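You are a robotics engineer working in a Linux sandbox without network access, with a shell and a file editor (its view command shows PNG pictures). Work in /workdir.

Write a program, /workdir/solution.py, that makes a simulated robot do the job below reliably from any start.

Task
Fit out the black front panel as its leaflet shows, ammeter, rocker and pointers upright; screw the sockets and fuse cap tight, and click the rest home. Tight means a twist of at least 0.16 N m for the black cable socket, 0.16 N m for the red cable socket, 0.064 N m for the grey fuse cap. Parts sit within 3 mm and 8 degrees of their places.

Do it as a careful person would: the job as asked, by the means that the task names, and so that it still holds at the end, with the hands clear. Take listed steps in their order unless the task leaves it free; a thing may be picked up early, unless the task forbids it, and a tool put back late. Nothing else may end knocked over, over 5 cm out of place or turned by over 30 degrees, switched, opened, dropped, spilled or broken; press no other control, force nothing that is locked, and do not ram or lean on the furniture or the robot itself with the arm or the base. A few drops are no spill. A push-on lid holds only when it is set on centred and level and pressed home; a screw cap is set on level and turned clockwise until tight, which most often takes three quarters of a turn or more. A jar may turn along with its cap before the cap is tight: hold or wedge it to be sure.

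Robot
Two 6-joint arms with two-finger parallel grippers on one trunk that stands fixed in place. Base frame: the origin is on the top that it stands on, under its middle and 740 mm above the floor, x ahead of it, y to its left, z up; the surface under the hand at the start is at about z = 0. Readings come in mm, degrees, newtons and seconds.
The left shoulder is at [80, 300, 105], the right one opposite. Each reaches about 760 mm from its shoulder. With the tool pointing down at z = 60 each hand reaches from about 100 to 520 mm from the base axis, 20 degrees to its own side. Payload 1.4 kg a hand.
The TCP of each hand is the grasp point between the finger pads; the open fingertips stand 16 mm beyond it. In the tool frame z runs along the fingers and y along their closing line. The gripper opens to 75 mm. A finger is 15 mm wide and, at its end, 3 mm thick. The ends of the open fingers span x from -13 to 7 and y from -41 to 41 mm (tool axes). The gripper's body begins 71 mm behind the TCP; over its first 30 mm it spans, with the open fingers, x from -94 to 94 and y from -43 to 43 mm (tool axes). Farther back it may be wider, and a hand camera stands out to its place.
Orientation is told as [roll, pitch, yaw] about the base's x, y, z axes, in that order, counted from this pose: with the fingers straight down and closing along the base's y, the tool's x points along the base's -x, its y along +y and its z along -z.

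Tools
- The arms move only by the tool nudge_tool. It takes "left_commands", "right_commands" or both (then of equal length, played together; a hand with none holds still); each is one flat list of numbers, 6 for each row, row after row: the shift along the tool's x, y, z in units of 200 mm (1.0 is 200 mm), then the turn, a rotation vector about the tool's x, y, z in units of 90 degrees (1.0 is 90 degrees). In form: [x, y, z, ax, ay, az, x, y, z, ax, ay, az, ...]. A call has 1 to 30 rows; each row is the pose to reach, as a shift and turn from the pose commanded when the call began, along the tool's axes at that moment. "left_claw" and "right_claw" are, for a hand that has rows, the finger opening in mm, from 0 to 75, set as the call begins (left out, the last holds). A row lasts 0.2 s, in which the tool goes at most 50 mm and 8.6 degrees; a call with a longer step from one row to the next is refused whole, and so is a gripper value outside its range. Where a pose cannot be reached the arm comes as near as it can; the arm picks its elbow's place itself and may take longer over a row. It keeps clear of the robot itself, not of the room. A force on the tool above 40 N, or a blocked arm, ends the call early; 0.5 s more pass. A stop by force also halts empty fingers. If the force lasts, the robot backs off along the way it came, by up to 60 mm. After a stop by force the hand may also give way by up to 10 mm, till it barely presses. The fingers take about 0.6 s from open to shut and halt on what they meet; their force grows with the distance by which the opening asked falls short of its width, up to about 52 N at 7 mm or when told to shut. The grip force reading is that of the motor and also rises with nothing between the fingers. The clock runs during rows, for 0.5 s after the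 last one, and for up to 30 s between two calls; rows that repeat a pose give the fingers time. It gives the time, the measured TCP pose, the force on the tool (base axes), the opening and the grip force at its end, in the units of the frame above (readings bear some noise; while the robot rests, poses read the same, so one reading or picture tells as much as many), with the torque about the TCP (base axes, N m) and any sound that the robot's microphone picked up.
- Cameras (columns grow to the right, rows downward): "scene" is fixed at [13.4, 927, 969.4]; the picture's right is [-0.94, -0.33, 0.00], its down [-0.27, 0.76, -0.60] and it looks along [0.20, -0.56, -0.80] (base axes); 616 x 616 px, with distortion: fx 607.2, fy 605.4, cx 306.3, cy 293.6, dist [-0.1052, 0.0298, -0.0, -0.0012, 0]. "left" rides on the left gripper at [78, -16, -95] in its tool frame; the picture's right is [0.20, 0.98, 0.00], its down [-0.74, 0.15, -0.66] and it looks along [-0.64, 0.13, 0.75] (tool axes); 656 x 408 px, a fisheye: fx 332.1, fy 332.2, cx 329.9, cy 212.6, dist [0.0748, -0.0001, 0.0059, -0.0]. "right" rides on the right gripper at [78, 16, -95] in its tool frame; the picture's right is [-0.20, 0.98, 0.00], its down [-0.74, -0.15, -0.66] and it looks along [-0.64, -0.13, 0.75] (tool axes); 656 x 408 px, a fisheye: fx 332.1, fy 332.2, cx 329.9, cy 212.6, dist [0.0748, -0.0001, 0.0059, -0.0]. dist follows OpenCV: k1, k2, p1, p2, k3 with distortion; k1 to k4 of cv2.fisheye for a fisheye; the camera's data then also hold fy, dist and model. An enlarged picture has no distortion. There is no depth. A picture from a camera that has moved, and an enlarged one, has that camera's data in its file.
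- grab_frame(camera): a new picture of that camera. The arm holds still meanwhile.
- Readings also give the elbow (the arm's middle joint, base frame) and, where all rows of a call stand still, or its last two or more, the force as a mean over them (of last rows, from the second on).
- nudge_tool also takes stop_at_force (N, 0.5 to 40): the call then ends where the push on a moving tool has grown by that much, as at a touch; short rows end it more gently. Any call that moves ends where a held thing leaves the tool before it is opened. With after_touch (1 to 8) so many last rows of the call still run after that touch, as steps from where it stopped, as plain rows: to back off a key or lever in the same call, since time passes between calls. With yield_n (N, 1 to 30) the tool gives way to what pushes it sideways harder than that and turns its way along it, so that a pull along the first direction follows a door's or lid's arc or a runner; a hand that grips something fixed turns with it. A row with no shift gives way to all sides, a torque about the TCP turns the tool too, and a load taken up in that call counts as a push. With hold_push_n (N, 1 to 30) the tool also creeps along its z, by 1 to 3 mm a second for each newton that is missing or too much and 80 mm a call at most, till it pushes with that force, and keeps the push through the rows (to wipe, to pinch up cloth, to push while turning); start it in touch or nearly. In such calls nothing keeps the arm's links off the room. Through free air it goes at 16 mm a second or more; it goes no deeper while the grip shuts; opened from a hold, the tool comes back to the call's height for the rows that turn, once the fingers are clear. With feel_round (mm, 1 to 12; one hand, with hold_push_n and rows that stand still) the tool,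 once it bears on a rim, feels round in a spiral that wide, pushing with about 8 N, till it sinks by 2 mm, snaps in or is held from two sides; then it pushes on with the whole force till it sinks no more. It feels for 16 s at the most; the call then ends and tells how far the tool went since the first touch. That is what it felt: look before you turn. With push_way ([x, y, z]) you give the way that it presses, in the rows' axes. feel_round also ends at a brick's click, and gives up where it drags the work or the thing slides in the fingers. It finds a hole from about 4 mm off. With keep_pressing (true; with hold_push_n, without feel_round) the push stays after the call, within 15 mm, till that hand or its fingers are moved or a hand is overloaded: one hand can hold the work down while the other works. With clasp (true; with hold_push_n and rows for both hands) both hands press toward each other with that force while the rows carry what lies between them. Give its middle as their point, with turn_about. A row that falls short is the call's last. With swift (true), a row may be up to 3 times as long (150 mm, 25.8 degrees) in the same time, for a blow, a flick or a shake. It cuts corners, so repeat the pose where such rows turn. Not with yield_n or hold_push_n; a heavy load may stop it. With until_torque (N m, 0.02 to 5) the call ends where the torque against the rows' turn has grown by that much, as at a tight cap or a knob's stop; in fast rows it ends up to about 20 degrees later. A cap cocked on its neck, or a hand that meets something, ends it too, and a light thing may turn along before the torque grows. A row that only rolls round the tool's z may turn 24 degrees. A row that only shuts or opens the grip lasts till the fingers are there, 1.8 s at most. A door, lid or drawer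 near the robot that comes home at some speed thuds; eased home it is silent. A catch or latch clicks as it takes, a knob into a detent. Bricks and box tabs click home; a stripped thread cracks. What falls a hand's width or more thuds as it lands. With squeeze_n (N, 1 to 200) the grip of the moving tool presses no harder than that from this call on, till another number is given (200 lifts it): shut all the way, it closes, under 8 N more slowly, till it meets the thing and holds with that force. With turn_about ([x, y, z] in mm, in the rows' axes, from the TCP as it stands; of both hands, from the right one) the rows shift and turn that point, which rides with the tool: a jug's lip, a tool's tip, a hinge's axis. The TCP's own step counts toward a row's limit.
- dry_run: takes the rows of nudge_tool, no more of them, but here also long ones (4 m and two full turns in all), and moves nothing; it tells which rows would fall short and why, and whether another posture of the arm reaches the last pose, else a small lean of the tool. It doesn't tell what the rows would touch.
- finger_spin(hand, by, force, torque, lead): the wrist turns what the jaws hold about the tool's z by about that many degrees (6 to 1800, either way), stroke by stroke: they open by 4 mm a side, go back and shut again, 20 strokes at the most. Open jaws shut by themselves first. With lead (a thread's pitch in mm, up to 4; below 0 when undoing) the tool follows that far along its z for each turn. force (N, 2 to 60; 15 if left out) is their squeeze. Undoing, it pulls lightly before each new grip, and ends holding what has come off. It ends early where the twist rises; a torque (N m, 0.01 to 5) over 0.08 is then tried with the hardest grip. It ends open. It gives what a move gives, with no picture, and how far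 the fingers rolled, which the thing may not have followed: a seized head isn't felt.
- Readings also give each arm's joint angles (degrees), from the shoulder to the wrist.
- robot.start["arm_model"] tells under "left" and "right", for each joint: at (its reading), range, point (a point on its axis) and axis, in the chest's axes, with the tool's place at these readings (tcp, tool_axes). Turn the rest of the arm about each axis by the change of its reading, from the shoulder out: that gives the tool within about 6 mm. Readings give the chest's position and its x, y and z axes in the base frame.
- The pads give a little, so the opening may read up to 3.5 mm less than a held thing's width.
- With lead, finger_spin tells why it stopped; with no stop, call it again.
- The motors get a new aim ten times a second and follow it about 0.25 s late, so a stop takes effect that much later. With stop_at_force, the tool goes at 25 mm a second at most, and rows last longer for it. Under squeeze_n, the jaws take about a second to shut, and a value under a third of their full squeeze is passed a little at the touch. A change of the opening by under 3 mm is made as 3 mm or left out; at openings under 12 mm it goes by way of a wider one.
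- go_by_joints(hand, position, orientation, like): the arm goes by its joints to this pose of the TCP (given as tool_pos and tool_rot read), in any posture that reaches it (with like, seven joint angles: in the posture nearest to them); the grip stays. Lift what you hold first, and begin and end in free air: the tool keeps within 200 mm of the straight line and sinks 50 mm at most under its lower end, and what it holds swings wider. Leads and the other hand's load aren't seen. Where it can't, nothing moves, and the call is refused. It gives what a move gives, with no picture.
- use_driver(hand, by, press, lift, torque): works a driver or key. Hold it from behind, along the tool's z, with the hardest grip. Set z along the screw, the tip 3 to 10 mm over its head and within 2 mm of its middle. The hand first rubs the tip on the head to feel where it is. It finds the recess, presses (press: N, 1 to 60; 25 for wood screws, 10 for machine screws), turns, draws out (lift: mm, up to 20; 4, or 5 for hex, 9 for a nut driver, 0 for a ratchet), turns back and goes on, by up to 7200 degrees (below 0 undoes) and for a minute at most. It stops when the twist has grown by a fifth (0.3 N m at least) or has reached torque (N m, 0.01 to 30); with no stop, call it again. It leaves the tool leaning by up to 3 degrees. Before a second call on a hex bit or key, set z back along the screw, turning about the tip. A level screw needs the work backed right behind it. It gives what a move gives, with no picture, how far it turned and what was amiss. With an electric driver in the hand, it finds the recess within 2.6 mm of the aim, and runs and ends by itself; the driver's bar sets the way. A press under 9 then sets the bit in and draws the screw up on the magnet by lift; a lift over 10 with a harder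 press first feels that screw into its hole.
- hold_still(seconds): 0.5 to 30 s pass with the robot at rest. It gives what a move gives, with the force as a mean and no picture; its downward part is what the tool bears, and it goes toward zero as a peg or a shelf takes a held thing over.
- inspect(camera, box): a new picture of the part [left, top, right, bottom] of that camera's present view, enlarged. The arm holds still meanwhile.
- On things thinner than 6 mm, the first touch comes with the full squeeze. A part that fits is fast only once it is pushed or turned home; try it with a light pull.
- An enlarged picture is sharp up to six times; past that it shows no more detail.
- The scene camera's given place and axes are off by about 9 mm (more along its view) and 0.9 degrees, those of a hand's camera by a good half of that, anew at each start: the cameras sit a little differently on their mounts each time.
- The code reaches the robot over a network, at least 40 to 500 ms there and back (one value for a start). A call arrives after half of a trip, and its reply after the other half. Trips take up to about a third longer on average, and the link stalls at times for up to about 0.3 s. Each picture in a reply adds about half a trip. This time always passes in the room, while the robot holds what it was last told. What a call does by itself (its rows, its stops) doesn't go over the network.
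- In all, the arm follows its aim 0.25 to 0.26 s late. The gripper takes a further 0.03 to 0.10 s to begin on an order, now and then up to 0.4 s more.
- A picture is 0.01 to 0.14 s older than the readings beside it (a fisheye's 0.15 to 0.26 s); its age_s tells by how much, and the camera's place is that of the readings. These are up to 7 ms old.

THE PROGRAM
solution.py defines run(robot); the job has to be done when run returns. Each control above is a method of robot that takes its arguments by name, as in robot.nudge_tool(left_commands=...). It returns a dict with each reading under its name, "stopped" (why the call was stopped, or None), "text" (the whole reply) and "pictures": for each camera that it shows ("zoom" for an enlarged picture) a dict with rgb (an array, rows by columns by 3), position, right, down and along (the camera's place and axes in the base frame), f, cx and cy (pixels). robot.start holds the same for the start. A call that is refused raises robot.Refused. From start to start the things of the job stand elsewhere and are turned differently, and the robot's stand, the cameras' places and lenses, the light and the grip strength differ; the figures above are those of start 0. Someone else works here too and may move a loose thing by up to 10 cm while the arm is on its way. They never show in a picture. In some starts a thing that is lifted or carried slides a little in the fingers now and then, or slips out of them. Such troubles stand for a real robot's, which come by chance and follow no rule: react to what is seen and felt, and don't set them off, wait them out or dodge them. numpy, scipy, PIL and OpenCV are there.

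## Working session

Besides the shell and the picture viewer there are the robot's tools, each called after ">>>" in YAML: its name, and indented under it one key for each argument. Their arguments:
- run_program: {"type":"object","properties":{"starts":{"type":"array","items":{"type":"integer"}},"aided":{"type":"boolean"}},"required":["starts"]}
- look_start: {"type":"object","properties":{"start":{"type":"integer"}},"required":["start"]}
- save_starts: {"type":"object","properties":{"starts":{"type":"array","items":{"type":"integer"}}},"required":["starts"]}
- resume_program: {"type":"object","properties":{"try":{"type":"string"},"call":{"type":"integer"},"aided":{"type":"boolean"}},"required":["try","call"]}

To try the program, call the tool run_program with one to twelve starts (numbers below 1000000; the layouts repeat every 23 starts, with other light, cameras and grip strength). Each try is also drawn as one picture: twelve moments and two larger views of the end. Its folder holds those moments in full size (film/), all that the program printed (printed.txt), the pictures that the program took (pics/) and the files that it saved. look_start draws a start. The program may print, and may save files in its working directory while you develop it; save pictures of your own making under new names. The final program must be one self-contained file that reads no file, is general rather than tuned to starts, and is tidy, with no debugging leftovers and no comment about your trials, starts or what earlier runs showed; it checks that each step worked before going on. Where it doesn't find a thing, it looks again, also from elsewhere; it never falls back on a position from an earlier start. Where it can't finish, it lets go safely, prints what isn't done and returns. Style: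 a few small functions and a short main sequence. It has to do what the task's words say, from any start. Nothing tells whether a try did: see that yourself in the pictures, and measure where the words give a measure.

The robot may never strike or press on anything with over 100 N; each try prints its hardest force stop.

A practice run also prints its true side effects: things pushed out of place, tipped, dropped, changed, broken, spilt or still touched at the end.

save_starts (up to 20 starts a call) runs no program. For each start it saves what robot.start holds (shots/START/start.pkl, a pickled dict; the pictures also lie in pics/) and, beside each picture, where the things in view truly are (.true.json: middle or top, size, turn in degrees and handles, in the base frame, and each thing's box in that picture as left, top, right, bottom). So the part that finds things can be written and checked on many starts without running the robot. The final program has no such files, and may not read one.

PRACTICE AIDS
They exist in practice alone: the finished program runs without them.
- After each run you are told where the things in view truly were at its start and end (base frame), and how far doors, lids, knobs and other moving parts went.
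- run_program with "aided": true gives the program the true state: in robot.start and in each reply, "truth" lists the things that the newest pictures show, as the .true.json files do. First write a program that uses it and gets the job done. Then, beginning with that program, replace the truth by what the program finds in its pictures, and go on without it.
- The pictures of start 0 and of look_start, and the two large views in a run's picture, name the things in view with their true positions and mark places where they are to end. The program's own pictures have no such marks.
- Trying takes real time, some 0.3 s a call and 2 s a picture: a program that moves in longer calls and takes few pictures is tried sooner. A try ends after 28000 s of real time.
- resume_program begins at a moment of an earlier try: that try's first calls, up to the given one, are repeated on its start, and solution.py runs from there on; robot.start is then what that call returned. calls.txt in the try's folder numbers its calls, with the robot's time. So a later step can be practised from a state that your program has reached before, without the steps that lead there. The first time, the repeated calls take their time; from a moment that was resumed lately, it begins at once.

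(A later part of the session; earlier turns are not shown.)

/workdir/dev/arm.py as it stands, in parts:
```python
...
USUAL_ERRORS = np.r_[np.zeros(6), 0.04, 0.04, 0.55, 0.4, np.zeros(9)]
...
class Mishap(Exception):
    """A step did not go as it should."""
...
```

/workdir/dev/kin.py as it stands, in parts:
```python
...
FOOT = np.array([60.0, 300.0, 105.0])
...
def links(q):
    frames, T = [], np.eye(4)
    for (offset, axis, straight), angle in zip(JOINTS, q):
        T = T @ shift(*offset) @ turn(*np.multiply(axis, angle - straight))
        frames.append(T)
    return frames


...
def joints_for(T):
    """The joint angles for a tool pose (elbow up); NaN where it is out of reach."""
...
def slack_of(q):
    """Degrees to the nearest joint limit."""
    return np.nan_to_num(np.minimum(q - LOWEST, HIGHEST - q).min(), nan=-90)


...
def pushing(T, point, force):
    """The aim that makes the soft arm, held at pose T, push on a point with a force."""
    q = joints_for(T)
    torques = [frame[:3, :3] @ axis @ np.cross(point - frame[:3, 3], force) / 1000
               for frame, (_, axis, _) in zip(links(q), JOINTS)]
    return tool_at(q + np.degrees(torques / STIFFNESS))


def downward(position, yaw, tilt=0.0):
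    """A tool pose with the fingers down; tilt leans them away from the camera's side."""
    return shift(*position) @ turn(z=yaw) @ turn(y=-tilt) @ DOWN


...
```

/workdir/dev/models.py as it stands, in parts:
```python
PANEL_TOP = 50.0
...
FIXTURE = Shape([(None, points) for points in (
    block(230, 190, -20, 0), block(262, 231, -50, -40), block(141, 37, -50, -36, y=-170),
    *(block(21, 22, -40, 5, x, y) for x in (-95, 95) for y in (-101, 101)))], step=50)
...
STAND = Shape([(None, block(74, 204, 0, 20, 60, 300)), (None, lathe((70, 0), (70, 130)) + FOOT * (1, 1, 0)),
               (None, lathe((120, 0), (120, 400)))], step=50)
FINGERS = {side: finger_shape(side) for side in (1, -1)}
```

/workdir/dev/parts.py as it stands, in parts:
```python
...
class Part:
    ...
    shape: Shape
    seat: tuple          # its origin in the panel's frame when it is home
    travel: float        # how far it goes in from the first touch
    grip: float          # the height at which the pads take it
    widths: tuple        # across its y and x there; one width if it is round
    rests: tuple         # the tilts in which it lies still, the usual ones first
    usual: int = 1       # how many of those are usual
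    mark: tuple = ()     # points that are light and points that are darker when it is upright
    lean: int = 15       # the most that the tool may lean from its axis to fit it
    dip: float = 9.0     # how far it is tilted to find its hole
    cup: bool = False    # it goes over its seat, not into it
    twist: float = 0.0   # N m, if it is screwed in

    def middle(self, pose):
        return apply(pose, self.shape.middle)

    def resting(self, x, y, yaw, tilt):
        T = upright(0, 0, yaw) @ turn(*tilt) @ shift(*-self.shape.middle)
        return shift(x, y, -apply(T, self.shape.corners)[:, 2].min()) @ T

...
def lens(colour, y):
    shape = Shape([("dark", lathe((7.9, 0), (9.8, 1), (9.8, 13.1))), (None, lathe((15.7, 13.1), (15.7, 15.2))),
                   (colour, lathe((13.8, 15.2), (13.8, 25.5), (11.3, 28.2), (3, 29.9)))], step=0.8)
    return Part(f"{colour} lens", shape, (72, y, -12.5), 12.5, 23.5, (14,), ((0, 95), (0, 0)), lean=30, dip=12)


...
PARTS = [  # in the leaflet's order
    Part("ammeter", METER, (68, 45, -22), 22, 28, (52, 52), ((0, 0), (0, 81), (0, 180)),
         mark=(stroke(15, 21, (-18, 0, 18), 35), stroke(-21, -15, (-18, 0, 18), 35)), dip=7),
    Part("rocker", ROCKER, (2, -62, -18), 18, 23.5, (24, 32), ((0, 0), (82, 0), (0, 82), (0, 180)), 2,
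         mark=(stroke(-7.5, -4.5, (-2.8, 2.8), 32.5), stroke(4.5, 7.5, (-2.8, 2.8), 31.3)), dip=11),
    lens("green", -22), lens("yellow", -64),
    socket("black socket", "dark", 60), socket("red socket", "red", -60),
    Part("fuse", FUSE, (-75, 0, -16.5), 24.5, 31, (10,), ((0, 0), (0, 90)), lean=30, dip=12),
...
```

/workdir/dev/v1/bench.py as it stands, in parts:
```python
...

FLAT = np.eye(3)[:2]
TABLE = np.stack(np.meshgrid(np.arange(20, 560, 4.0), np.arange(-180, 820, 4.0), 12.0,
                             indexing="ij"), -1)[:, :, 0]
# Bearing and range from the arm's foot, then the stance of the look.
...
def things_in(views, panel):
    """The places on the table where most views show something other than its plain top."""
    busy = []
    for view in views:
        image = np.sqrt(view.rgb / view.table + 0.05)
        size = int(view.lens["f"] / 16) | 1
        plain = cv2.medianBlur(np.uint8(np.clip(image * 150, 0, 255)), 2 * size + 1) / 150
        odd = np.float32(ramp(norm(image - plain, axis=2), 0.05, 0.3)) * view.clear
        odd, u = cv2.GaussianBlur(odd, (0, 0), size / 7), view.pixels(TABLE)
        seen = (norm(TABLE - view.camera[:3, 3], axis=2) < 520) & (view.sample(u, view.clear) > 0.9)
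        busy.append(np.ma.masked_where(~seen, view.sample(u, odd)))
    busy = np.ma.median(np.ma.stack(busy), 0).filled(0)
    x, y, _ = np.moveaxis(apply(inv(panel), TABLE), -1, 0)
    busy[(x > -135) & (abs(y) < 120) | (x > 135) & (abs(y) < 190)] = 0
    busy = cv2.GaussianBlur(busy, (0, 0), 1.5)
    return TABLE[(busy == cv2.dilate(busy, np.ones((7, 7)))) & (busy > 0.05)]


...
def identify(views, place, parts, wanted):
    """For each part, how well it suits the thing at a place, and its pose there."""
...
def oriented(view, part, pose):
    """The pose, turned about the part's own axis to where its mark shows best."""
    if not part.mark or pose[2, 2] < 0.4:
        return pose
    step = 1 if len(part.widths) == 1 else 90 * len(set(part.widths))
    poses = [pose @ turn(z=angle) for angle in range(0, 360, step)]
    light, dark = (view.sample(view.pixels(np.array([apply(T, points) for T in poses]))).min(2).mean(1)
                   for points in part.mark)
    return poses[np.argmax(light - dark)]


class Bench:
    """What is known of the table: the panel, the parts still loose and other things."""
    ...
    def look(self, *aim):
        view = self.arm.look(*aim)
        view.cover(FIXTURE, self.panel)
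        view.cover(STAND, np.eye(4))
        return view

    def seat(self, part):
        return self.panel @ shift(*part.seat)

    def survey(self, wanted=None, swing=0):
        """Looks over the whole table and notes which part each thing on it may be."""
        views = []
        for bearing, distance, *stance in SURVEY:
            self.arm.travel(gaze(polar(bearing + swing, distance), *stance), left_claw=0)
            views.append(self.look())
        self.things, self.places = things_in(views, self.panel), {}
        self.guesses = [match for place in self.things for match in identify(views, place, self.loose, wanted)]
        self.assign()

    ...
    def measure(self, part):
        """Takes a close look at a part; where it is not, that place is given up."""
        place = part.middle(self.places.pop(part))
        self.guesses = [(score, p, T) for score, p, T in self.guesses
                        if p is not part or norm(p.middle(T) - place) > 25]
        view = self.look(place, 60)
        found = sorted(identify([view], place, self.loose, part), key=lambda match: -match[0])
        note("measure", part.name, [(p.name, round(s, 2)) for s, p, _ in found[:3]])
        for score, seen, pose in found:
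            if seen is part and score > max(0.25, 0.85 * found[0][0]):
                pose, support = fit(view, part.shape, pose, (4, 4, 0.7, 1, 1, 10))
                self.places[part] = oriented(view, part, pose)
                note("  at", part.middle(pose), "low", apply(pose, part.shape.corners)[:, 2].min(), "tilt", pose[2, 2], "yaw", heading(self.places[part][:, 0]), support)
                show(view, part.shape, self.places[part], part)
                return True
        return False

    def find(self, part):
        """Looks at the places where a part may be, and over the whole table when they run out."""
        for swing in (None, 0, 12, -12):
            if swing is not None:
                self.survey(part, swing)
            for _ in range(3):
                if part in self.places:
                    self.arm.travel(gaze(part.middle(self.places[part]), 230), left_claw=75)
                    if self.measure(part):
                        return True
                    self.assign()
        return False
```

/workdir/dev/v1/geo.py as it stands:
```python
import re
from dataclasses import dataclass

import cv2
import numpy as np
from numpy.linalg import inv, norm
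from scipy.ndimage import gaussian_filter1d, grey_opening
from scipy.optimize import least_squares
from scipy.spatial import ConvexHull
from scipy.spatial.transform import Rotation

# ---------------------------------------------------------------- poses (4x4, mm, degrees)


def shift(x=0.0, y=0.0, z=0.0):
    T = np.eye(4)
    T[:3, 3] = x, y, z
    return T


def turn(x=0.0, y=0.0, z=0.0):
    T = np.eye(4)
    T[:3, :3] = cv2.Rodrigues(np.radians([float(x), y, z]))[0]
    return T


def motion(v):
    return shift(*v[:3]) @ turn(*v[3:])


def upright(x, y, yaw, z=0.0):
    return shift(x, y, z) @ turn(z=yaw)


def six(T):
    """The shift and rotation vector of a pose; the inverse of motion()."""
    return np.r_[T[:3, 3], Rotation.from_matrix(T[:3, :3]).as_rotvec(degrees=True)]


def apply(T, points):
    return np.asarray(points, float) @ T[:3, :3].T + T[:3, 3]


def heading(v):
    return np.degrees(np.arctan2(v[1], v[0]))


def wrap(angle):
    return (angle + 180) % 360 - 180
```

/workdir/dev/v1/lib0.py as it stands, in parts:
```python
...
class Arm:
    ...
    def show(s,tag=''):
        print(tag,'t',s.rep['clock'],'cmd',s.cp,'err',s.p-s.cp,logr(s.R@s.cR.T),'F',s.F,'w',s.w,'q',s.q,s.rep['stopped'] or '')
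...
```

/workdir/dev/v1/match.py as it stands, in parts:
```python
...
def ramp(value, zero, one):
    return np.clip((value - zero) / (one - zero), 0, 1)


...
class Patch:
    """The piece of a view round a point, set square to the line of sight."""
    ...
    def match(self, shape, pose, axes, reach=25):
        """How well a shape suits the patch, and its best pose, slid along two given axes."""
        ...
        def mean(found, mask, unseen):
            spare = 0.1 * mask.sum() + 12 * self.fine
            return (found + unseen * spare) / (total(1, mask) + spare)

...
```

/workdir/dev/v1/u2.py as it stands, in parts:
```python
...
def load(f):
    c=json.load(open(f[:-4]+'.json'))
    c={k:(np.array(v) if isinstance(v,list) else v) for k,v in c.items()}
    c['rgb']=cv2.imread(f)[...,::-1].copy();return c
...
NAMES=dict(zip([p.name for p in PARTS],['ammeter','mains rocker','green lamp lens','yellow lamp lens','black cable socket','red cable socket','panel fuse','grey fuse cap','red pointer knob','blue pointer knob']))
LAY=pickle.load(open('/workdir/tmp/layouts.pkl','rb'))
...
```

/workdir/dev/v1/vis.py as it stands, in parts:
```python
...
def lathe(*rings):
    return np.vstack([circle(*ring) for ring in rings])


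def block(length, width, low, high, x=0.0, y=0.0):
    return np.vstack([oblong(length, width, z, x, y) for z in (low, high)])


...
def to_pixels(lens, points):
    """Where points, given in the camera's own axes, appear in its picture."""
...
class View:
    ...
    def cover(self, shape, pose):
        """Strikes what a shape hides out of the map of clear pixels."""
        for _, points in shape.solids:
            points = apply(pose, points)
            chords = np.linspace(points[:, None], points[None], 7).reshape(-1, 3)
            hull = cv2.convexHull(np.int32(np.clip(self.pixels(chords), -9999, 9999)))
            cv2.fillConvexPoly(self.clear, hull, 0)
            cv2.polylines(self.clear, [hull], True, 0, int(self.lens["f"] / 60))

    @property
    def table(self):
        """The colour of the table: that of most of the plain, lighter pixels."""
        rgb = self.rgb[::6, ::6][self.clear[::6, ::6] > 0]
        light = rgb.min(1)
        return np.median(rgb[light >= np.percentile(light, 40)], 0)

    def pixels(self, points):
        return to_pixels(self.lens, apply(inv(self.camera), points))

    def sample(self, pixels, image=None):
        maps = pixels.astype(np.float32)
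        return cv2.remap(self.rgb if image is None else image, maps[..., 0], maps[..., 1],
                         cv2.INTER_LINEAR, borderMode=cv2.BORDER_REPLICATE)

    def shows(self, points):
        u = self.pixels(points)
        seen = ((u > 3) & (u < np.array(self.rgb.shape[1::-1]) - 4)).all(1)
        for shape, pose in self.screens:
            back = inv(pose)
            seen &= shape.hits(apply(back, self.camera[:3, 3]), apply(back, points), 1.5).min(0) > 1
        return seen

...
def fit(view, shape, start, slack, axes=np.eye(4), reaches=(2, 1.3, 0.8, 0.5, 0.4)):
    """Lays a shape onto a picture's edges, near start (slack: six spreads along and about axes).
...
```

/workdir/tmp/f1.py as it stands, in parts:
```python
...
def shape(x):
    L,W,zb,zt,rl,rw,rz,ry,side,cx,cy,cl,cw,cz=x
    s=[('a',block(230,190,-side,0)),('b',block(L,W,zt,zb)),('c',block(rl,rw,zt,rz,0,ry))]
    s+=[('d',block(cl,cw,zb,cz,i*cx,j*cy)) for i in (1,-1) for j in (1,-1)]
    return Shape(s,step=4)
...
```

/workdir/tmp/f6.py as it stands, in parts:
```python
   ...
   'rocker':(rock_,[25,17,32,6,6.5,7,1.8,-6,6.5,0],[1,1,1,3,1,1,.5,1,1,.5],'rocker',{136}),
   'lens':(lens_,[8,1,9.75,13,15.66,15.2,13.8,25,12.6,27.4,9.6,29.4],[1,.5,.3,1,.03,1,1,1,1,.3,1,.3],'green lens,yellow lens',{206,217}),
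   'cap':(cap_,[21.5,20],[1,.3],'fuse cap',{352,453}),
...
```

```bash
cd /workdir/dev; python3 - <<'E'
s=open('vis.py').read()
a=s.index("            points = apply(pose, points)\n            chords");b=s.index("    @property\n    def table")
s=s[:a]+'''            points = apply(inv(self.camera) @ pose, points)
            chords = np.linspace(points[:, None], points[None], 9).reshape(-1, 3)
            chords = chords[chords[:, 2] > 0.2 * norm(chords, axis=1)]
            if len(chords):
                hull = cv2.convexHull(np.int32(to_pixels(self.lens, chords)))
                cv2.fillConvexPoly(self.clear, hull, 0)
                cv2.polylines(self.clear, [hull], True, 0, int(self.lens["f"] / 60))

'''+s[b:]
open('vis.py','w').write(s)

s=open('parts.py').read()
s=s.replace('''    lean: int = 15       # the most that the tool may lean from its axis to fit it
''','''    lean: int = 15       # the most that the tool may lean from its axis to fit it
    slim: bool = False   # it can be swung round between the pads
''')
s=s.replace("lean=30, dip=12","slim=True, dip=12")
s=s.replace('''    def middle(self, pose):''','''    @property
    def square(self):
        return len(self.widths) > 1

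    @property
    def height(self):
        return self.shape.corners[:, 2].max()

    def middle(self, pose):''')
open('parts.py','w').write(s)

s=open('bench.py').read()
s=s.replace("np.arange(20, 560, 4.0), np.arange(-180, 820, 4.0)","np.arange(20, 640, 4.0), np.arange(-180, 820, 4.0)")
s=s.replace('''    busy[(x > -135) & (abs(y) < 120) | (x > 135) & (abs(y) < 190)] = 0
''','''    busy[(x > -135) & (abs(y) < 120) | (x > 140) & (abs(y + 275) > 85)] = 0
''')
a=s.index("        for score, seen, pose in found:");b=s.index("    def find(")
s=s[:a]+'''        for score, seen, pose in found:
            if seen is part and score > max(0.25, 0.85 * found[0][0]):
                pose, support = fit(view, part.shape, pose, ON_TABLE)
                note("  at", part.middle(pose), "low", apply(pose, part.shape.corners)[:, 2].min(), "tilt", pose[2, 2], "yaw", heading(oriented(view, part, pose)[:, 0]), support)
                show(view, part.shape, oriented(view, part, pose), part)
                if support > 0.2:
                    self.places[part] = oriented(view, part, pose)
        return part in self.places

    def confirm(self, part):
        """The pose of a part, seen from just over it, which must not have moved much."""
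        pose = self.places[part]
        view = self.look(part.middle(pose), 60)
        score, pose = Patch(view, part.middle(pose), 72).match(part.shape, pose, FLAT, 12)
        pose, support = fit(view, part.shape, pose, ON_TABLE)
        note("confirm", part.middle(pose) - part.middle(self.places[part]), six(inv(self.places[part]) @ pose)[3:], score, support)
        show(view, part.shape, pose, part)
        if score < 0.2 or support < 0.2:
            raise Mishap(f"the {part.name} is not where it was")
        self.places[part] = pose
        return pose

'''+s[b:]
s=s.replace("FLAT = np.eye(3)[:2]\n","FLAT = np.eye(3)[:2]\nON_TABLE = (4, 4, 0.7, 1, 1, 10)\n")
s=s.replace("    step = 1 if len(part.widths) == 1 else 90 * len(set(part.widths))","    step = 90 * len(set(part.widths)) if part.square else 1")
s=s.replace('''        self.guesses = [match for place in self.things for match in identify(views, place, self.loose, wanted)]
''','''        ours = [place for place in self.things if apply(inv(self.panel), place)[1] > -385]
        self.guesses = [match for place in ours for match in identify(views, place, self.loose, wanted)]
''')
open('bench.py','w').write(s)
E
cat > plan.py <<'E'
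# ---------------------------------------------------------------- room for the hand

PAD = 12.0  # the point of the pads that takes a part lies this far beyond the TCP


def skin(*solids, step):
    """Points all over the faces of convex solids."""
    points = [weights @ solid[face] for solid in solids for face in ConvexHull(solid).simplices
              for n in [int(np.ptp(solid[face], axis=0).max() / step) + 1]
              for weights in [np.array([(i, j, n - i - j) for i in range(n + 1)
                                        for j in range(n + 1 - i)]) / n]]
    points = np.vstack(points)
    return points[np.unique((points / step * 1.5).round(), axis=0, return_index=True)[1]]


FINGER_SKIN = np.vstack([FINGERS[1].corners] + [
    skin(points, step=step) for (_, points), step in zip(FINGERS[1].solids, (3, 6, 9, 12))])
BODY_SKIN = skin(block(112, 92, -135, -68, -42), block(36, 40, -122, -84, 78, -17),
                 block(60, 30, -130, -95, 35, -17), step=14)
WRIST_SKIN = skin(block(150, 76, -40, 92, 40), step=25)


def hand_points(T, q, opening):
    """Points all over the hand; those away from the fingertips are lowered, for a margin."""
    finger = FINGER_SKIN + (0, opening / 2, 0)
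    hand = np.vstack([finger, finger * (1, -1, 1), BODY_SKIN])
    hand = apply(T, hand) - np.outer(ramp(hand[:, 2], 0, -50), (0, 0, 5))
    return np.vstack([hand, apply(links(q)[3], WRIST_SKIN)])


class Relief:
    """The heights of all that stands on the table, save one part, tightly and with room to spare."""

    CORNER = np.array([-200, -300])

    def __init__(self, bench, part):
        self.offsets = bench.arm.errors[:6]
        things = [(FIXTURE, bench.panel), (STAND, np.eye(4))]
        things += [(p.shape, bench.seat(p)) for p in PARTS if p not in bench.loose]
        things += [(p.shape, pose) for p, pose in bench.places.items() if p is not part]
        solids = [apply(pose, points) for shape, pose in things for _, points in shape.solids]
        x, y = np.indices((1100, 1300)) + self.CORNER[:, None, None]
        ahead, across = (row[0] * x + row[1] * y + row[3] for row in inv(bench.panel)[:2])
        # Two leaflets lean back behind the panel; the gap between them is as wide as a part shows.
        lies = apply(inv(bench.panel), part.middle(bench.places.get(part, np.eye(4))))
        gap = (across > -362) & (across < (max(lies[1] + 42, -240) if lies[1] < -150 else -240))
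        heights = np.float32(np.clip(1.95 * (ahead - 135), 0, 270) * ~gap)
        self.tight = cv2.dilate(self.add(heights, solids), np.ones((3, 3)))
        clutter = [lathe((40, 0), (40, 18)) + place for place in bench.things]
        self.roomy = cv2.dilate(self.add(heights, clutter), np.ones((13, 13)))

    def add(self, heights, solids):
        drawn = np.zeros_like(heights)
        for points in sorted(solids, key=lambda points: points[:, 2].max()):
            outline = cv2.convexHull(np.int32(points[:, 1::-1] - self.CORNER[::-1] + 0.5))
            cv2.fillConvexPoly(drawn, outline, points[:, 2].max())
        return np.maximum(heights, drawn, out=heights)

    def cells(self, points):
        return tuple(np.clip(points[:, :2] - self.CORNER + 0.5, 0, 1099).astype(int).T)

    def cost(self, T, opening):
        """How awkward a tool pose is; infinite where the hand cannot be."""
        q = joints_for(T)
        slack = slack_of(q - self.offsets)
        if slack < 2.5 or q[2] < 15:
            return np.inf
        points = hand_points(T, q, opening)
        cells = self.cells(points)
        if (points[:, 2] - self.tight[cells]).min() < 0.5:
            return np.inf
        crowded = np.mean(points[:, 2] < self.roomy[cells] + 3)
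        near_foot = max(85 - norm(points[points[:, 2] < 190, :2] - FOOT[:2], axis=1).min(), 0)
        return 30 * crowded ** 0.5 + near_foot / 3 + 15 / slack + 30 / q[2]

    def clear_spots(self, panel):
        """The four roomiest places on the panel's part of the table, in easy reach."""
        spots = np.array([apply(panel, (x, y, -PANEL_TOP))
                          for x in range(-280, 111, 15) for y in range(-300, 201, 15)])
        out = norm(spots[:, :2] - FOOT[:2], axis=1)
        spots = spots[(spots[:, 0] > 100) & (out > 180) & (out < 400) & (norm(spots, axis=1) > 190)]
        room = cv2.distanceTransform(np.uint8(self.roomy == 0), cv2.DIST_L2, 3)[self.cells(spots)]
        for _ in range(4):
            spot, most = spots[room.argmax()], room.max()
            room[norm(spots - spot, axis=1) < 70] = 0
            if most > 24:
                yield spot


# ---------------------------------------------------------------- choosing the way of a part


@dataclass(eq=False)
class Grasp:
    tool: np.ndarray     # the tool's pose on the table
    held: np.ndarray     # the part's pose in the tool, once the fingers have squared it
    opening: float
    cost: float


def hover(T):
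    return shift(z=20) @ T @ shift(z=-25)


def hold(height, spin=0, lean=0):
    """A part's pose in the tool, with the pads on its axis at a height."""
    return inv(downward((0, 0, height), spin, lean) @ shift(z=-PAD))


def lean_of(held):
    """How far a held part's foot points toward the camera's side."""
    return heading(-held[[2, 0], 2])


def tipped(angle, tilt):
    """A tilt that lifts the side that lies in the direction of an angle."""
    return turn(z=angle) @ turn(y=-tilt) @ turn(z=-angle)


def folding(part, wall, lean, share, gap=0.0):
    """The tool's pose while a slim part's foot, set against a wall, swings down."""
    first = np.clip(lean - 55, 0, 38)
    slope = np.radians((1 - share) * min(90 - lean + first, 78) + share * 78)
    out, up = turn(y=-np.degrees(slope))[[0, 2], :3] @ (part.grip, 0, -4.5)
    return wall @ downward((out + gap, 0, 35 - 2 * share + up), 0, first - share * (first + 10)) @ shift(z=-PAD)


class Plan:
    """The ways to take one part and bring it home, among all that stands on the table."""

    def __init__(self, bench, part):
        self.arm, self.part, self.panel, self.seat = bench.arm, part, bench.panel, bench.seat(part)
        self.relief, self.known = Relief(bench, part), {}
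        self.spots = list(self.relief.clear_spots(bench.panel))

    def once(self, work, T):
        """The result of some work for a pose, kept for poses that differ only by a symmetry."""
        key = work, (T[:3, 2 * (not self.part.mark):].round(2) + 0).tobytes()
        if key not in self.known:
            self.known[key] = work(T)
        return self.known[key]

    def grasps(self, pose, leans, height, skew=0):
        """The grasps of the part at a pose, with the tool leaning from its axis by given angles."""
        part, pad = self.part, apply(pose, (0, 0, height))
        skewed = shift(*pad) @ turn(z=skew) @ shift(*-pad) @ pose
        for spin in range(0, 360, 90 if part.square else 15):
            for lean in leans if abs((pose @ turn(z=spin))[2, 1]) < 0.12 else ():
                held = hold(height, spin, lean)
                tool = skewed @ inv(held)
                if tool[2, 2] < -0.62:
                    across = apply(inv(tool) @ pose, part.shape.corners)
                    width = 2 * abs(across[across[:, 2] < 17, 1]).max()
                    cost, opening = min((self.relief.cost(tool, width + spare) + 12 / spare,
                                         min(width + spare, 75)) for spare in (6, 14))
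                    if cost < np.inf and width < 71 and self.relief.cost(hover(tool), opening) < np.inf:
                        cost += 1.5 * abs(skew) + 7 * np.arccos(min(-tool[2, 2], 1)) + abs(height - part.grip)
                        yield Grasp(tool, held, opening, cost)

    def dock(self, held):
        """The cost of the best way to bring the part home in a hold, and its pose there."""
        part, ways = self.part, []
        for yaw in range(0, 1 if part.mark else 360, 15):
            pose = self.seat @ turn(z=yaw)
            ways.append((max(self.relief.cost(shift(z=up) @ pose @ inv(held), max(part.widths) + 8)
                             for up in (3, part.travel + 10)), pose))
        return min(ways, key=lambda way: way[0])

    def wall(self, held):
        """The cost and the frame of the best place on the panel's sides for swinging the part down."""
        walls = [self.panel @ upright(x, 95 * side, 90 * side, -PANEL_TOP)
                 for side in (1, -1) for x in range(-60, 61, 30)]
        ways = [(max(self.relief.cost(folding(self.part, wall, lean_of(held), share, 8), 12)
                     for share in (0, 0.5, 1)), wall) for wall in walls]
        return min(ways, key=lambda way: way[0])

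    def askew(self, held):
        return abs(lean_of(held)) > self.part.lean + 8

    def onward(self, held):
        """The cost of going home from a hold without setting the part down."""
        part = self.part
        if apply(inv(held), (0, 0, PAD))[2] < part.grip - 5:
            return np.inf
        if not self.askew(held):
            return self.dock(held)[0]
        if part.slim and 0 < lean_of(held) < 103:
            return self.wall(held)[0] + self.once(self.onward, hold(part.grip))
        return np.inf

    def direct(self, pose):
        """The cost and the grasp of each way to fit the part from a pose without setting it down."""
        part = self.part
        leans = range(-part.lean, 1 + (95 if part.slim else part.lean), 5)
        return [(grasp.cost + self.once(self.onward, grasp.held), grasp)
                for grasp in self.grasps(pose, leans, part.grip)]

    def prospect(self, pose):
        """The cost still to come for the part lying at a pose."""
        costs = [cost for cost, _ in self.direct(pose)]
        if pose[2, 2] < 0.9 and not self.part.slim:
            costs += [20 + grasp.cost for grasp in self.grasps(pose, range(-55, 56, 5), self.part.grip)]
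        return min([90, *costs])

    def stopover(self, held):
        """The cost of the best way to set the part down, the tool's pose there and the part's."""
        part, ways = self.part, [(np.inf, None, None)]
        side = max(max(tilt) for tilt in part.rests if max(tilt) < 180)

        def landed(spot, yaw, tilt):
            T = downward((0, 0, 0), heading(spot - FOOT) + yaw, tilt) @ held
            return shift(*spot[:2] - part.middle(T)[:2], -apply(T, part.shape.corners)[:, 2].min()) @ T

        for rest in (side, -side) if part.slim else (0, side, -side):
            tilt = wrap(lean_of(held) - rest)
            short = np.sign(tilt) * np.clip(abs(tilt) - 33, 0, 12)  # it tips the rest of the way
            for spot, yaw in product(self.spots, range(-120, 121, 30)) if abs(tilt) < 62 else ():
                tool = landed(spot, yaw, tilt - short) @ inv(held)
                cost = self.relief.cost(tool, max(part.widths) + 14) + abs(tilt) / 12 + abs(short) / 3
                if cost < min(way[0] for way in ways):
                    pose = landed(spot, yaw, tilt)
                    outlook = part.resting(*spot[:2], *plain_rest(part, pose, abs(rest)))
                    ways.append((cost + 5 + self.once(self.prospect, outlook), tool, pose))
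        return min(ways, key=lambda way: way[0])

    def choose(self, pose, doubt):
        """The best grasp of the part at a pose; doubt stirs the ranking, for a new try."""
        part, stir = self.part, np.random.default_rng(doubt)

        def detours():
            skews = (0, -20, 20, -40, 40) if part.square or pose[2, 2] < 0.9 else (0,)
            grasps = [grasp for height in {part.grip, part.height / 2, min(part.grip, part.height / 4)}
                      for skew in skews for grasp in self.grasps(pose, range(-180, 180, 5), height, skew)]
            return [(grasp.cost + self.once(self.stopover, grasp.held)[0], grasp)
                    for grasp in sorted(grasps, key=lambda grasp: grasp.cost)[:100]]

        ways = self.direct(pose)
        for limit, more in ((22, list), (np.inf, detours)):
            ways = sorted(ways + more(), key=lambda way: way[0] + 2 * doubt * stir.random())
            for cost, grasp in ways[:25]:
                if cost < limit and self.arm.can_reach(grasp.tool):
                    note("plan", cost, grasp.cost, "lean", lean_of(grasp.held), "tilt", np.degrees(np.arcsin(-grasp.tool[2, 0])), "direct" if self.onward(grasp.held) < np.inf else "detour")
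                    return grasp
        raise Mishap(f"there is no room to take the {part.name}")

    def dip(self, home, held, wish):
        """The direction near a wished one, in the part's frame, in which its foot is tipped up."""
        part, rim = self.part, shift(z=self.part.travel) @ home
        return min(range(45, 360, 90) if part.square else range(0, 360, 30),
                   key=lambda angle: abs(wrap(angle - wish)) / 30 + self.relief.cost(
                       rim @ tipped(angle, part.dip) @ inv(held), max(part.widths)))

    def press(self):
        """The pose of the shut fingers on top of the part in its seat."""
        top = apply(self.seat, (0, 0, self.part.height))
        poses = [downward(top, heading(top - FOOT) + yaw, lean) @ shift(-1.2 - np.clip(lean / 2, -4, 4), 0, -16)
                 for lean in (0, 5, 10, 15, 20, 25, -10) for yaw in (0, 45, -45, 90, -90)]
        poses.sort(key=lambda T: 8 * np.arccos(min(-T[2, 2], 1)) + self.relief.cost(shift(z=20) @ T, 0)
                   + 20 / max(slack_of(joints_for(pushing(T, top, (0, 0, -35)))), 0.1))
        return next((T for T in poses if self.arm.can_reach(T, pushing(T, top, (0, 0, -35)))), poses[0])


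def plain_rest(part, pose, tilt):
    """The yaw, in steps of 15 degrees, and the tilt of a resting pose like the given one."""
    if tilt == 0:
        return 15 * round(heading(pose[:, 0]) / 15) % 90 * part.square, (0, 0)
    tilt = (tilt, 0) if part.square and abs(pose[2, 1]) > 0.7 else (0, tilt)
    return 15 * round((heading(pose[:, 2]) - heading(turn(*tilt)[:, 2])) / 15) % 360, tilt
E
sed -i 's/^from dataclasses import dataclass/from dataclasses import dataclass\nfrom itertools import product/' geo.py
cat > ../tmp/p1.py <<'E'
exec(open('/workdir/dev/u2.py').read())
note=lambda *a:None
class FA:
    errors=USUAL_ERRORS
    def can_reach(s,T):
        d=T[:3,3]-FOOT;rel=abs(wrap(heading(-T[:,0])-heading(d)));tilt=np.degrees(np.arcsin(-T[2,0]));r=norm(d[:2])
        tab={0:[180,180,150,110,100,110,110,120],-10:[150,150,130,100,100,100,110,120],-20:[130,130,120,100,90,100,110,120],-30:[110,110,110,110,90,90,100,110],-40:[90,90,100,100,100,90,90,110]}
        if -80<wrap(heading(-T[:,0])-heading(d))<-25: r+=20
        return r>=tab[int(np.clip(round(tilt/10),-4,0)*10)][min(int(round(rel/15)),7)]-5
PAN=pickle.load(open('/workdir/tmp/pan.pkl','rb'))
def setup(k):
    b=Bench(FA(),upright(*PAN[k],0,50))
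    for p in [p for p in PARTS if NAMES[p.name] in LAY[k]]:
        t=LAY[k][NAMES[p.name]];tilt=(0,0) if t['tilt']<20 else ((0,95) if 'lens' in p.name else (82,0))
        b.places[p]=p.resting(*t['centre'][:2],t['yaw']+(0 if 'lens' in p.name else 90),tilt)
    return b
def way(b,p):
    steps=''
    for i in range(5):
        pl=Plan(b,p)
        try: g=pl.choose(b.places[p],0)
        except Mishap: return steps+'X'
        steps+=f'{np.degrees(np.arcsin(-g.tool[2,0])):.0f}({g.cost:.0f})'
        on=pl.onward(g.held); st=pl.stopover(g.held) if on>15 else (np.inf,)
        if on<st[0]: return steps+('F' if pl.askew(g.held) else '')+(f'[{on:.0f}]' if on>10 else '')
        b.places[p]=st[2];steps+=f'>{np.degrees(np.arcsin(-st[1][2,0])):.0f}>'
    return steps+'?'
if __name__=='__main__':
  for k in map(int,sys.argv[1:]):
    b=setup(k);t0=time.time();out=[]
    for p in [p for p in PARTS if NAMES[p.name] in LAY[k]]:
        out.append(p.name[:3]+':'+way(b,p));b.loose.remove(p);del b.places[p]
    print(k,round(time.time()-t0),' '.join(out),flush=True)
E
cd ..; (OMP_NUM_THREADS=1 python3 tmp/p1.py 0 1 2 3 4 5 6 7 8 9 10 11 > tmp/a.txt 2>&1 &); OMP_NUM_THREADS=1 timeout 550 python3 tmp/p1.py 12 13 14 15 16 17 18 19 20 21 22 > tmp/b.txt 2>&1; sleep 15; cat tmp/a.txt tmp/b.txt
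```

```text
0 6 amm:10(4) roc:0(2) gre:-20(75)F yel:-5(6)>-5>0(1)F bla:25(5)>25>0(2) red:0(2) fus:0(2) fus:0(2) red:0(2) blu:0(2)
1 7 amm:0(2)>0>0(2) roc:42(7)>-33>0(2) gre:15(82)>15>0(1)F yel:0(2)F bla:0(2) fus:0(2) fus:0(2) red:0(2) blu:0(1)
2 10 amm:20(5) roc:-22(4)>48>0(2) gre:0(62)F yel:35(78)>33>0(3)F bla:0(2) red:0(2) fus:-10(3) fus:0(2) red:0(2) blu:0(2)
3 11 amm:15(4) roc:-2(2)>-2>-22(4)>48>0(2) gre:-15(12)F yel:0(2)>0>0(1)F bla:0(2) red:0(2) fus:45(7)F fus:30(14)>30>0(2) red:0(2) blu:0(2)
4 3 amm:0(2) roc:-5(3) gre:X yel:0(2)F bla:-5(4) red:0(2) fus:15(4) fus:0(2) red:0(2) blu:0(2)
5 9 amm:5(3) roc:47(9)>-33>0(2) gre:20(20)>20>0(2)F yel:0(1)>0>0(2)F bla:0(2) red:0(2) fus:0(2) fus:0(2) red:15(5) blu:0(2)
6 5 amm:0(2) roc:27(5)>-43>-0(2) gre:0(2)F yel:0(2)F bla:0(2) red:0(2) fus:0(2) fus:0(6) red:-10(5) blu:0(2)
7 7 amm:10(4) roc:2(47)>2>27(5)>-43>-0(2) gre:0(7)F yel:-25(10)F bla:0(2) red:0(2) fus:0(2) fus:0(4) red:0(2) blu:0(2)
8 8 amm:0(3) roc:47(8)>-33>0(2) gre:0(1)>0>0(2)F yel:15(20)>15>0(2)F bla:0(2) red:X fus:0(2) fus:0(1) red:0(2) blu:-15(4)
9 7 amm:0(2) roc:2(32)>2>47(8)>-33>0(2) gre:0(3)F yel:0(2)F bla:0(2) red:0(2) fus:0(2) fus:0(2) red:0(2) blu:0(2)
10 9 amm:0(2) roc:3(5)>3>-22(4)>48>0(2) gre:X yel:X bla:0(2) red:0(2) fus:0(3) fus:0(2) red:0(2) blu:0(1)
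11 4 amm:15(4) roc:15(6) gre:X yel:X bla:0(2) red:0(2) fus:0(2) fus:30(6)>30>0(2) red:15(8) blu:0(2)
12 6 amm:15(4) roc:47(8)>-33>0(2) gre:-10(6)>-10>0(1)F yel:0(4)F bla:0(2) red:0(2) fus:15(5) fus:0(2) red:0(2) blu:0(2)
13 4 amm:5(3) roc:X gre:0(2)F yel:15(9)>15>0(1)F bla:0(2) red:0(2) fus:0(2) fus:0(2) red:0(2) blu:0(1)
14 9 amm:10(3) roc:47(8)>-33>0(2) gre:35(21)>33>0(2)F yel:-5(22)>-5>0(1)F bla:25(5)>25>0(2) red:0(2) fus:10(4) fus:0(1) red:0(2) blu:0(2)
15 6 amm:0(2) roc:47(9)>-33>0(2) gre:0(2)F yel:0(2)F bla:0(2) red:-5(4) fus:0(2) fus:0(2) red:0(1) blu:0(2)
16 10 amm:10(3) roc:0(2) gre:0(14)>0>0(1)F yel:5(44)F bla:15(4)>15>0(2) red:0(2) fus:0(2) fus:10(3)>10>0(1) red:0(2) blu:0(2)
17 5 amm:-5(4) roc:0(2) gre:15(37)>15>0(2)F yel:0(2)>0>0(1)F bla:0(2) red:0(2) fus:0(2) fus:0(2) red:0(2) blu:0(11)
18 7 amm:0(2) roc:47(8)>-33>0(2) gre:0(3)>0>0(1)F yel:10(7)>10>0(2)F bla:0(2) red:0(2) fus:-5(6) fus:0(2) red:0(3) blu:0(2)
19 9 amm:10(3) roc:-22(4)>48>0(2) gre:0(2)>0>0(1)F yel:15(8)>15>0(2)F bla:0(13) red:0(2) fus:0(2) fus:0(2) red:0(2) blu:0(2)
20 6 amm:-10(4) roc:47(8)>-33>0(2) gre:0(2)>0>0(1)F yel:X bla:0(2) red:0(2) fus:0(2) fus:0(2) red:0(2) blu:0(1)
21 8 amm:15(5) roc:23(4)>23>-22(4)>48>0(2) gre:10(69)>10>0(1)F yel:0(3)F bla:0(2) red:0(2) fus:0(2) fus:0(2) red:0(2) blu:0(2)
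22 8 amm:15(5) roc:38(9)>33>-22(4)>48>0(2) gre:0(2)F yel:0(5)F bla:0(3) red:0(2) fus:0(2) fus:-15(5)>-15>0(1) red:0(2) blu:0(2)
```

```bash
cd /workdir; cat > tmp/p2.py <<'E'
__name__='x';exec(open('/workdir/tmp/p1.py').read())
import collections
for k,n in ((4,'green lens'),(8,'red socket'),(10,'green lens'),(10,'yellow lens'),(11,'green lens'),(11,'yellow lens'),(13,'rocker'),(20,'yellow lens'),(0,'green lens'),(1,'green lens'),(2,'green lens'),(2,'yellow lens'),(21,'green lens'),(16,'yellow lens'),(7,'rocker'),(9,'rocker')):
    b=setup(k);p=[q for q in PARTS if q.name==n][0]
    for q in PARTS[:PARTS.index(p)]: b.loose.remove(q); b.places.pop(q,None)
    T=b.places[p];m=p.middle(T)
    near=[(q.name,(q.middle(U)-m)[:2].round().tolist()) for q,U in b.places.items() if q is not p and norm(q.middle(U)-m)<75]
    print(k,n,'base',m[:2].round(),'panel',apply(inv(b.panel),m)[:2].round(),'r',norm(m[:2]-FOOT[:2]).round(),'bear',heading(m-FOOT).round(),'axis',heading(T[:,2]).round(),near)
E
python3 tmp/p2.py
```

```text
4 green lens base [572.  80.] panel [ 197. -270.] r 557.0 bear -23.0 axis 132.0 [('fuse', [-64.0, -4.0])]
8 red socket base [595.  26.] panel [ 220. -274.] r 601.0 bear -27.0 axis 0.0 []
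10 green lens base [588.  80.] panel [ 213. -220.] r 572.0 bear -23.0 axis -167.0 []
10 yellow lens base [373. 173.] panel [  -2. -127.] r 338.0 bear -22.0 axis -27.0 []
11 green lens base [336. 251.] panel [ -39. -199.] r 280.0 bear -10.0 axis 156.0 []
11 yellow lens base [385. 322.] panel [  10. -128.] r 326.0 bear 4.0 axis -18.0 []
13 rocker base [454. 259.] panel [  79. -141.] r 396.0 bear -6.0 axis 143.0 []
20 yellow lens base [348. 266.] panel [ -27. -134.] r 290.0 bear -7.0 axis 23.0 []
0 green lens base [132. 339.] panel [-193. -111.] r 82.0 bear 28.0 axis 52.0 []
1 green lens base [128. 370.] panel [-147.  -30.] r 98.0 bear 46.0 axis 124.0 []
2 green lens base [235. 505.] panel [-140.  105.] r 270.0 bear 50.0 axis 95.0 []
2 yellow lens base [557. 190.] panel [ 182. -210.] r 509.0 bear -12.0 axis -82.0 []
21 green lens base [178. 215.] panel [-147.  -35.] r 145.0 bear -36.0 axis 145.0 [('fuse', [-4.0, -66.0])]
16 yellow lens base [159. 412.] panel [-166.  -38.] r 149.0 bear 49.0 axis 29.0 []
7 rocker base [463. 222.] panel [  88. -178.] r 410.0 bear -11.0 axis 102.0 []
9 rocker base [489. 187.] panel [ 164. -263.] r 444.0 bear -15.0 axis 78.0 []
```

```bash
cd /workdir; cat > tmp/p3.py <<'E'
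__name__='x';exec(open('/workdir/tmp/p1.py').read())
for k,n in ((4,'green lens'),(8,'red socket'),(10,'green lens'),(13,'rocker')):
    b=setup(k);p=[q for q in PARTS if q.name==n][0]
    for q in PARTS[:PARTS.index(p)]: b.loose.remove(q); b.places.pop(q,None)
    T=b.places[p];pl=Plan(b,p);pad=apply(T,(0,0,p.grip));print(k,n,pad)
    yaw=heading(T[:,2]) if T[2,2]<.9 else heading(pad-FOOT)
    if abs(wrap(yaw-heading(pad-FOOT)))>90: yaw+=180
    for t in (-30,-15,0,10,20,30,40,50):
        o=[]
        for U in (downward(pad,yaw,t)@shift(z=-PAD),hover(downward(pad,yaw,t)@shift(z=-PAD))):
            q=joints_for(U)
            if not np.isfinite(q).all(): o.append('far');continue
            P=hand_points(U,q,max(p.widths)+8);g=P[:,2]-pl.relief.tight[pl.relief.cells(P)];i=g.argmin()
            o.append(f'q{q.round()} gap {g[i]:.1f} at {apply(inv(U),P[i]).round()} pan {apply(inv(b.panel),P[i])[:2].round()}')
        print('  ',t,*o)
E
python3 tmp/p3.py | sed 's/\. / /g; s/  */ /g'
```

```text
4 green lens [566.3 86.33 7.1 ]
 -30 far far
 -15 far far
 0 far far
 10 far far
 20 q[ 22 66 27 69 81 -25.] gap -86.3 at [-22 46 -63.] pan [ 222 -229.] far
 30 q[ 20 49 61 43 77 -24.] gap -76.5 at [-33 46 -64.] pan [ 219 -226.] q[ 20 45 59 49 76 -25.] gap -36.3 at [ 8 18 -9.] pan [ 185 -229.]
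 40 q[ 19 41 80 23 72 -23.] gap -77.0 at [ 10 20 -21.] pan [ 187 -229.] q[ 18 35 80 29 71 -24.] gap -41.1 at [ 5 17 -5.] pan [ 184 -229.]
 50 q[ 17 36 94 4 67 -21.] gap -79.2 at [ 10 20 -20.] pan [ 185 -227.] q[ 16 29 96 10 66 -22.] gap -49.2 at [ 7 16 2.] pan [ 182 -229.]
8 red socket [595 26 24.]
 -30 far far
 -15 far far
 0 far far
 10 far far
 20 far far
 30 far far
 40 q[27 50 60 30 90 0.] gap -97.4 at [-39 42 -46.] pan [ 232 -233.] q[27 44 62 34 90 0.] gap -56.3 at [ 8 28 -9.] pan [ 201 -233.]
 50 q[27 42 80 8 90 -0.] gap -103.3 at [ 10 30 -20.] pan [ 206 -233.] q[27 35 83 11 90 0.] gap -61.4 at [ 8 27 -5.] pan [ 199 -233.]
10 green lens [579.7 78.08 7.1 ]
 -30 far far
 -15 far far
 0 far far
 10 far far
 20 far far
 30 q[ 26 57 46 53 109 35.] gap -104.6 at [-91 36 -52.] pan [ 243 -176.] q[ 27 55 41 61 109 36.] gap -39.5 at [-91 36 -52.] pan [ 231 -179.]
 40 q[ 29 48 67 33 115 34.] gap -35.5 at [-95 46 -64.] pan [ 217 -172.] q[ 30 43 66 39 116 35.] gap 32.9 at [-95 46 -64.] pan [ 202 -175.]
 50 q[ 31 42 82 15 122 32.] gap -9.7 at [100 -37 -81.] pan [ 81 -288.] q[ 32 37 83 21 123 33.] gap 26.3 at [100 -37 -81.] pan [ 63 -293.]
13 rocker [448.48 263.16 12.68]
 -30 far far
 -15 q[ 11 54 53 86 96 -25.] gap -75.1 at [-113 69 -121.] pan [ 230 -168.] q[ 11 58 36 100 96 -25.] gap -40.8 at [-114 69 -121.] pan [ 235 -173.]
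 0 q[ 9 38 77 65 90 -28.] gap -27.2 at [ 4 26 -3.] pan [ 86 -113.] q[ 9 36 69 74 90 -28.] gap 17.8 at [ 4 26 -3.] pan [ 86 -113.]
 10 q[ 6 29 91 52 85 -30.] gap -34.2 at [ 4 25 3.] pan [ 84 -113.] q[ 6 26 84 61 85 -31.] gap 15.6 at [-1 26 -1.] pan [ 85 -113.]
 20 q[ 4 21 103 40 79 -32.] gap -30.4 at [ 1 26 -1.] pan [ 84 -113.] q[ 3 17 98 49 79 -32.] gap 14.2 at [-7 25 1.] pan [ 84 -113.]
 30 q[ 1 15 114 27 73 -32.] gap -35.2 at [ 1 25 3.] pan [ 84 -113.] q[ -0 10 110 36 72 -33.] gap 18.7 at [-16 26 -1.] pan [ 85 -113.]
 40 q[ -2 10 124 13 66 -32.] gap -32.8 at [-2 25 1.] pan [ 84 -113.] q[ -4 4 121 23 65 -34.] gap 8.7 at [ 99 -37 -80.] pan [-70 -75.]
 50 q[ -5 7 133 -2 59 -30.] gap -54.2 at [100 -37 -81.] pan [-57 -85.] q[ -8 -1 132 9 57 -33.] gap -18.1 at [100 -37 -81.] pan [-72 -73.]
```

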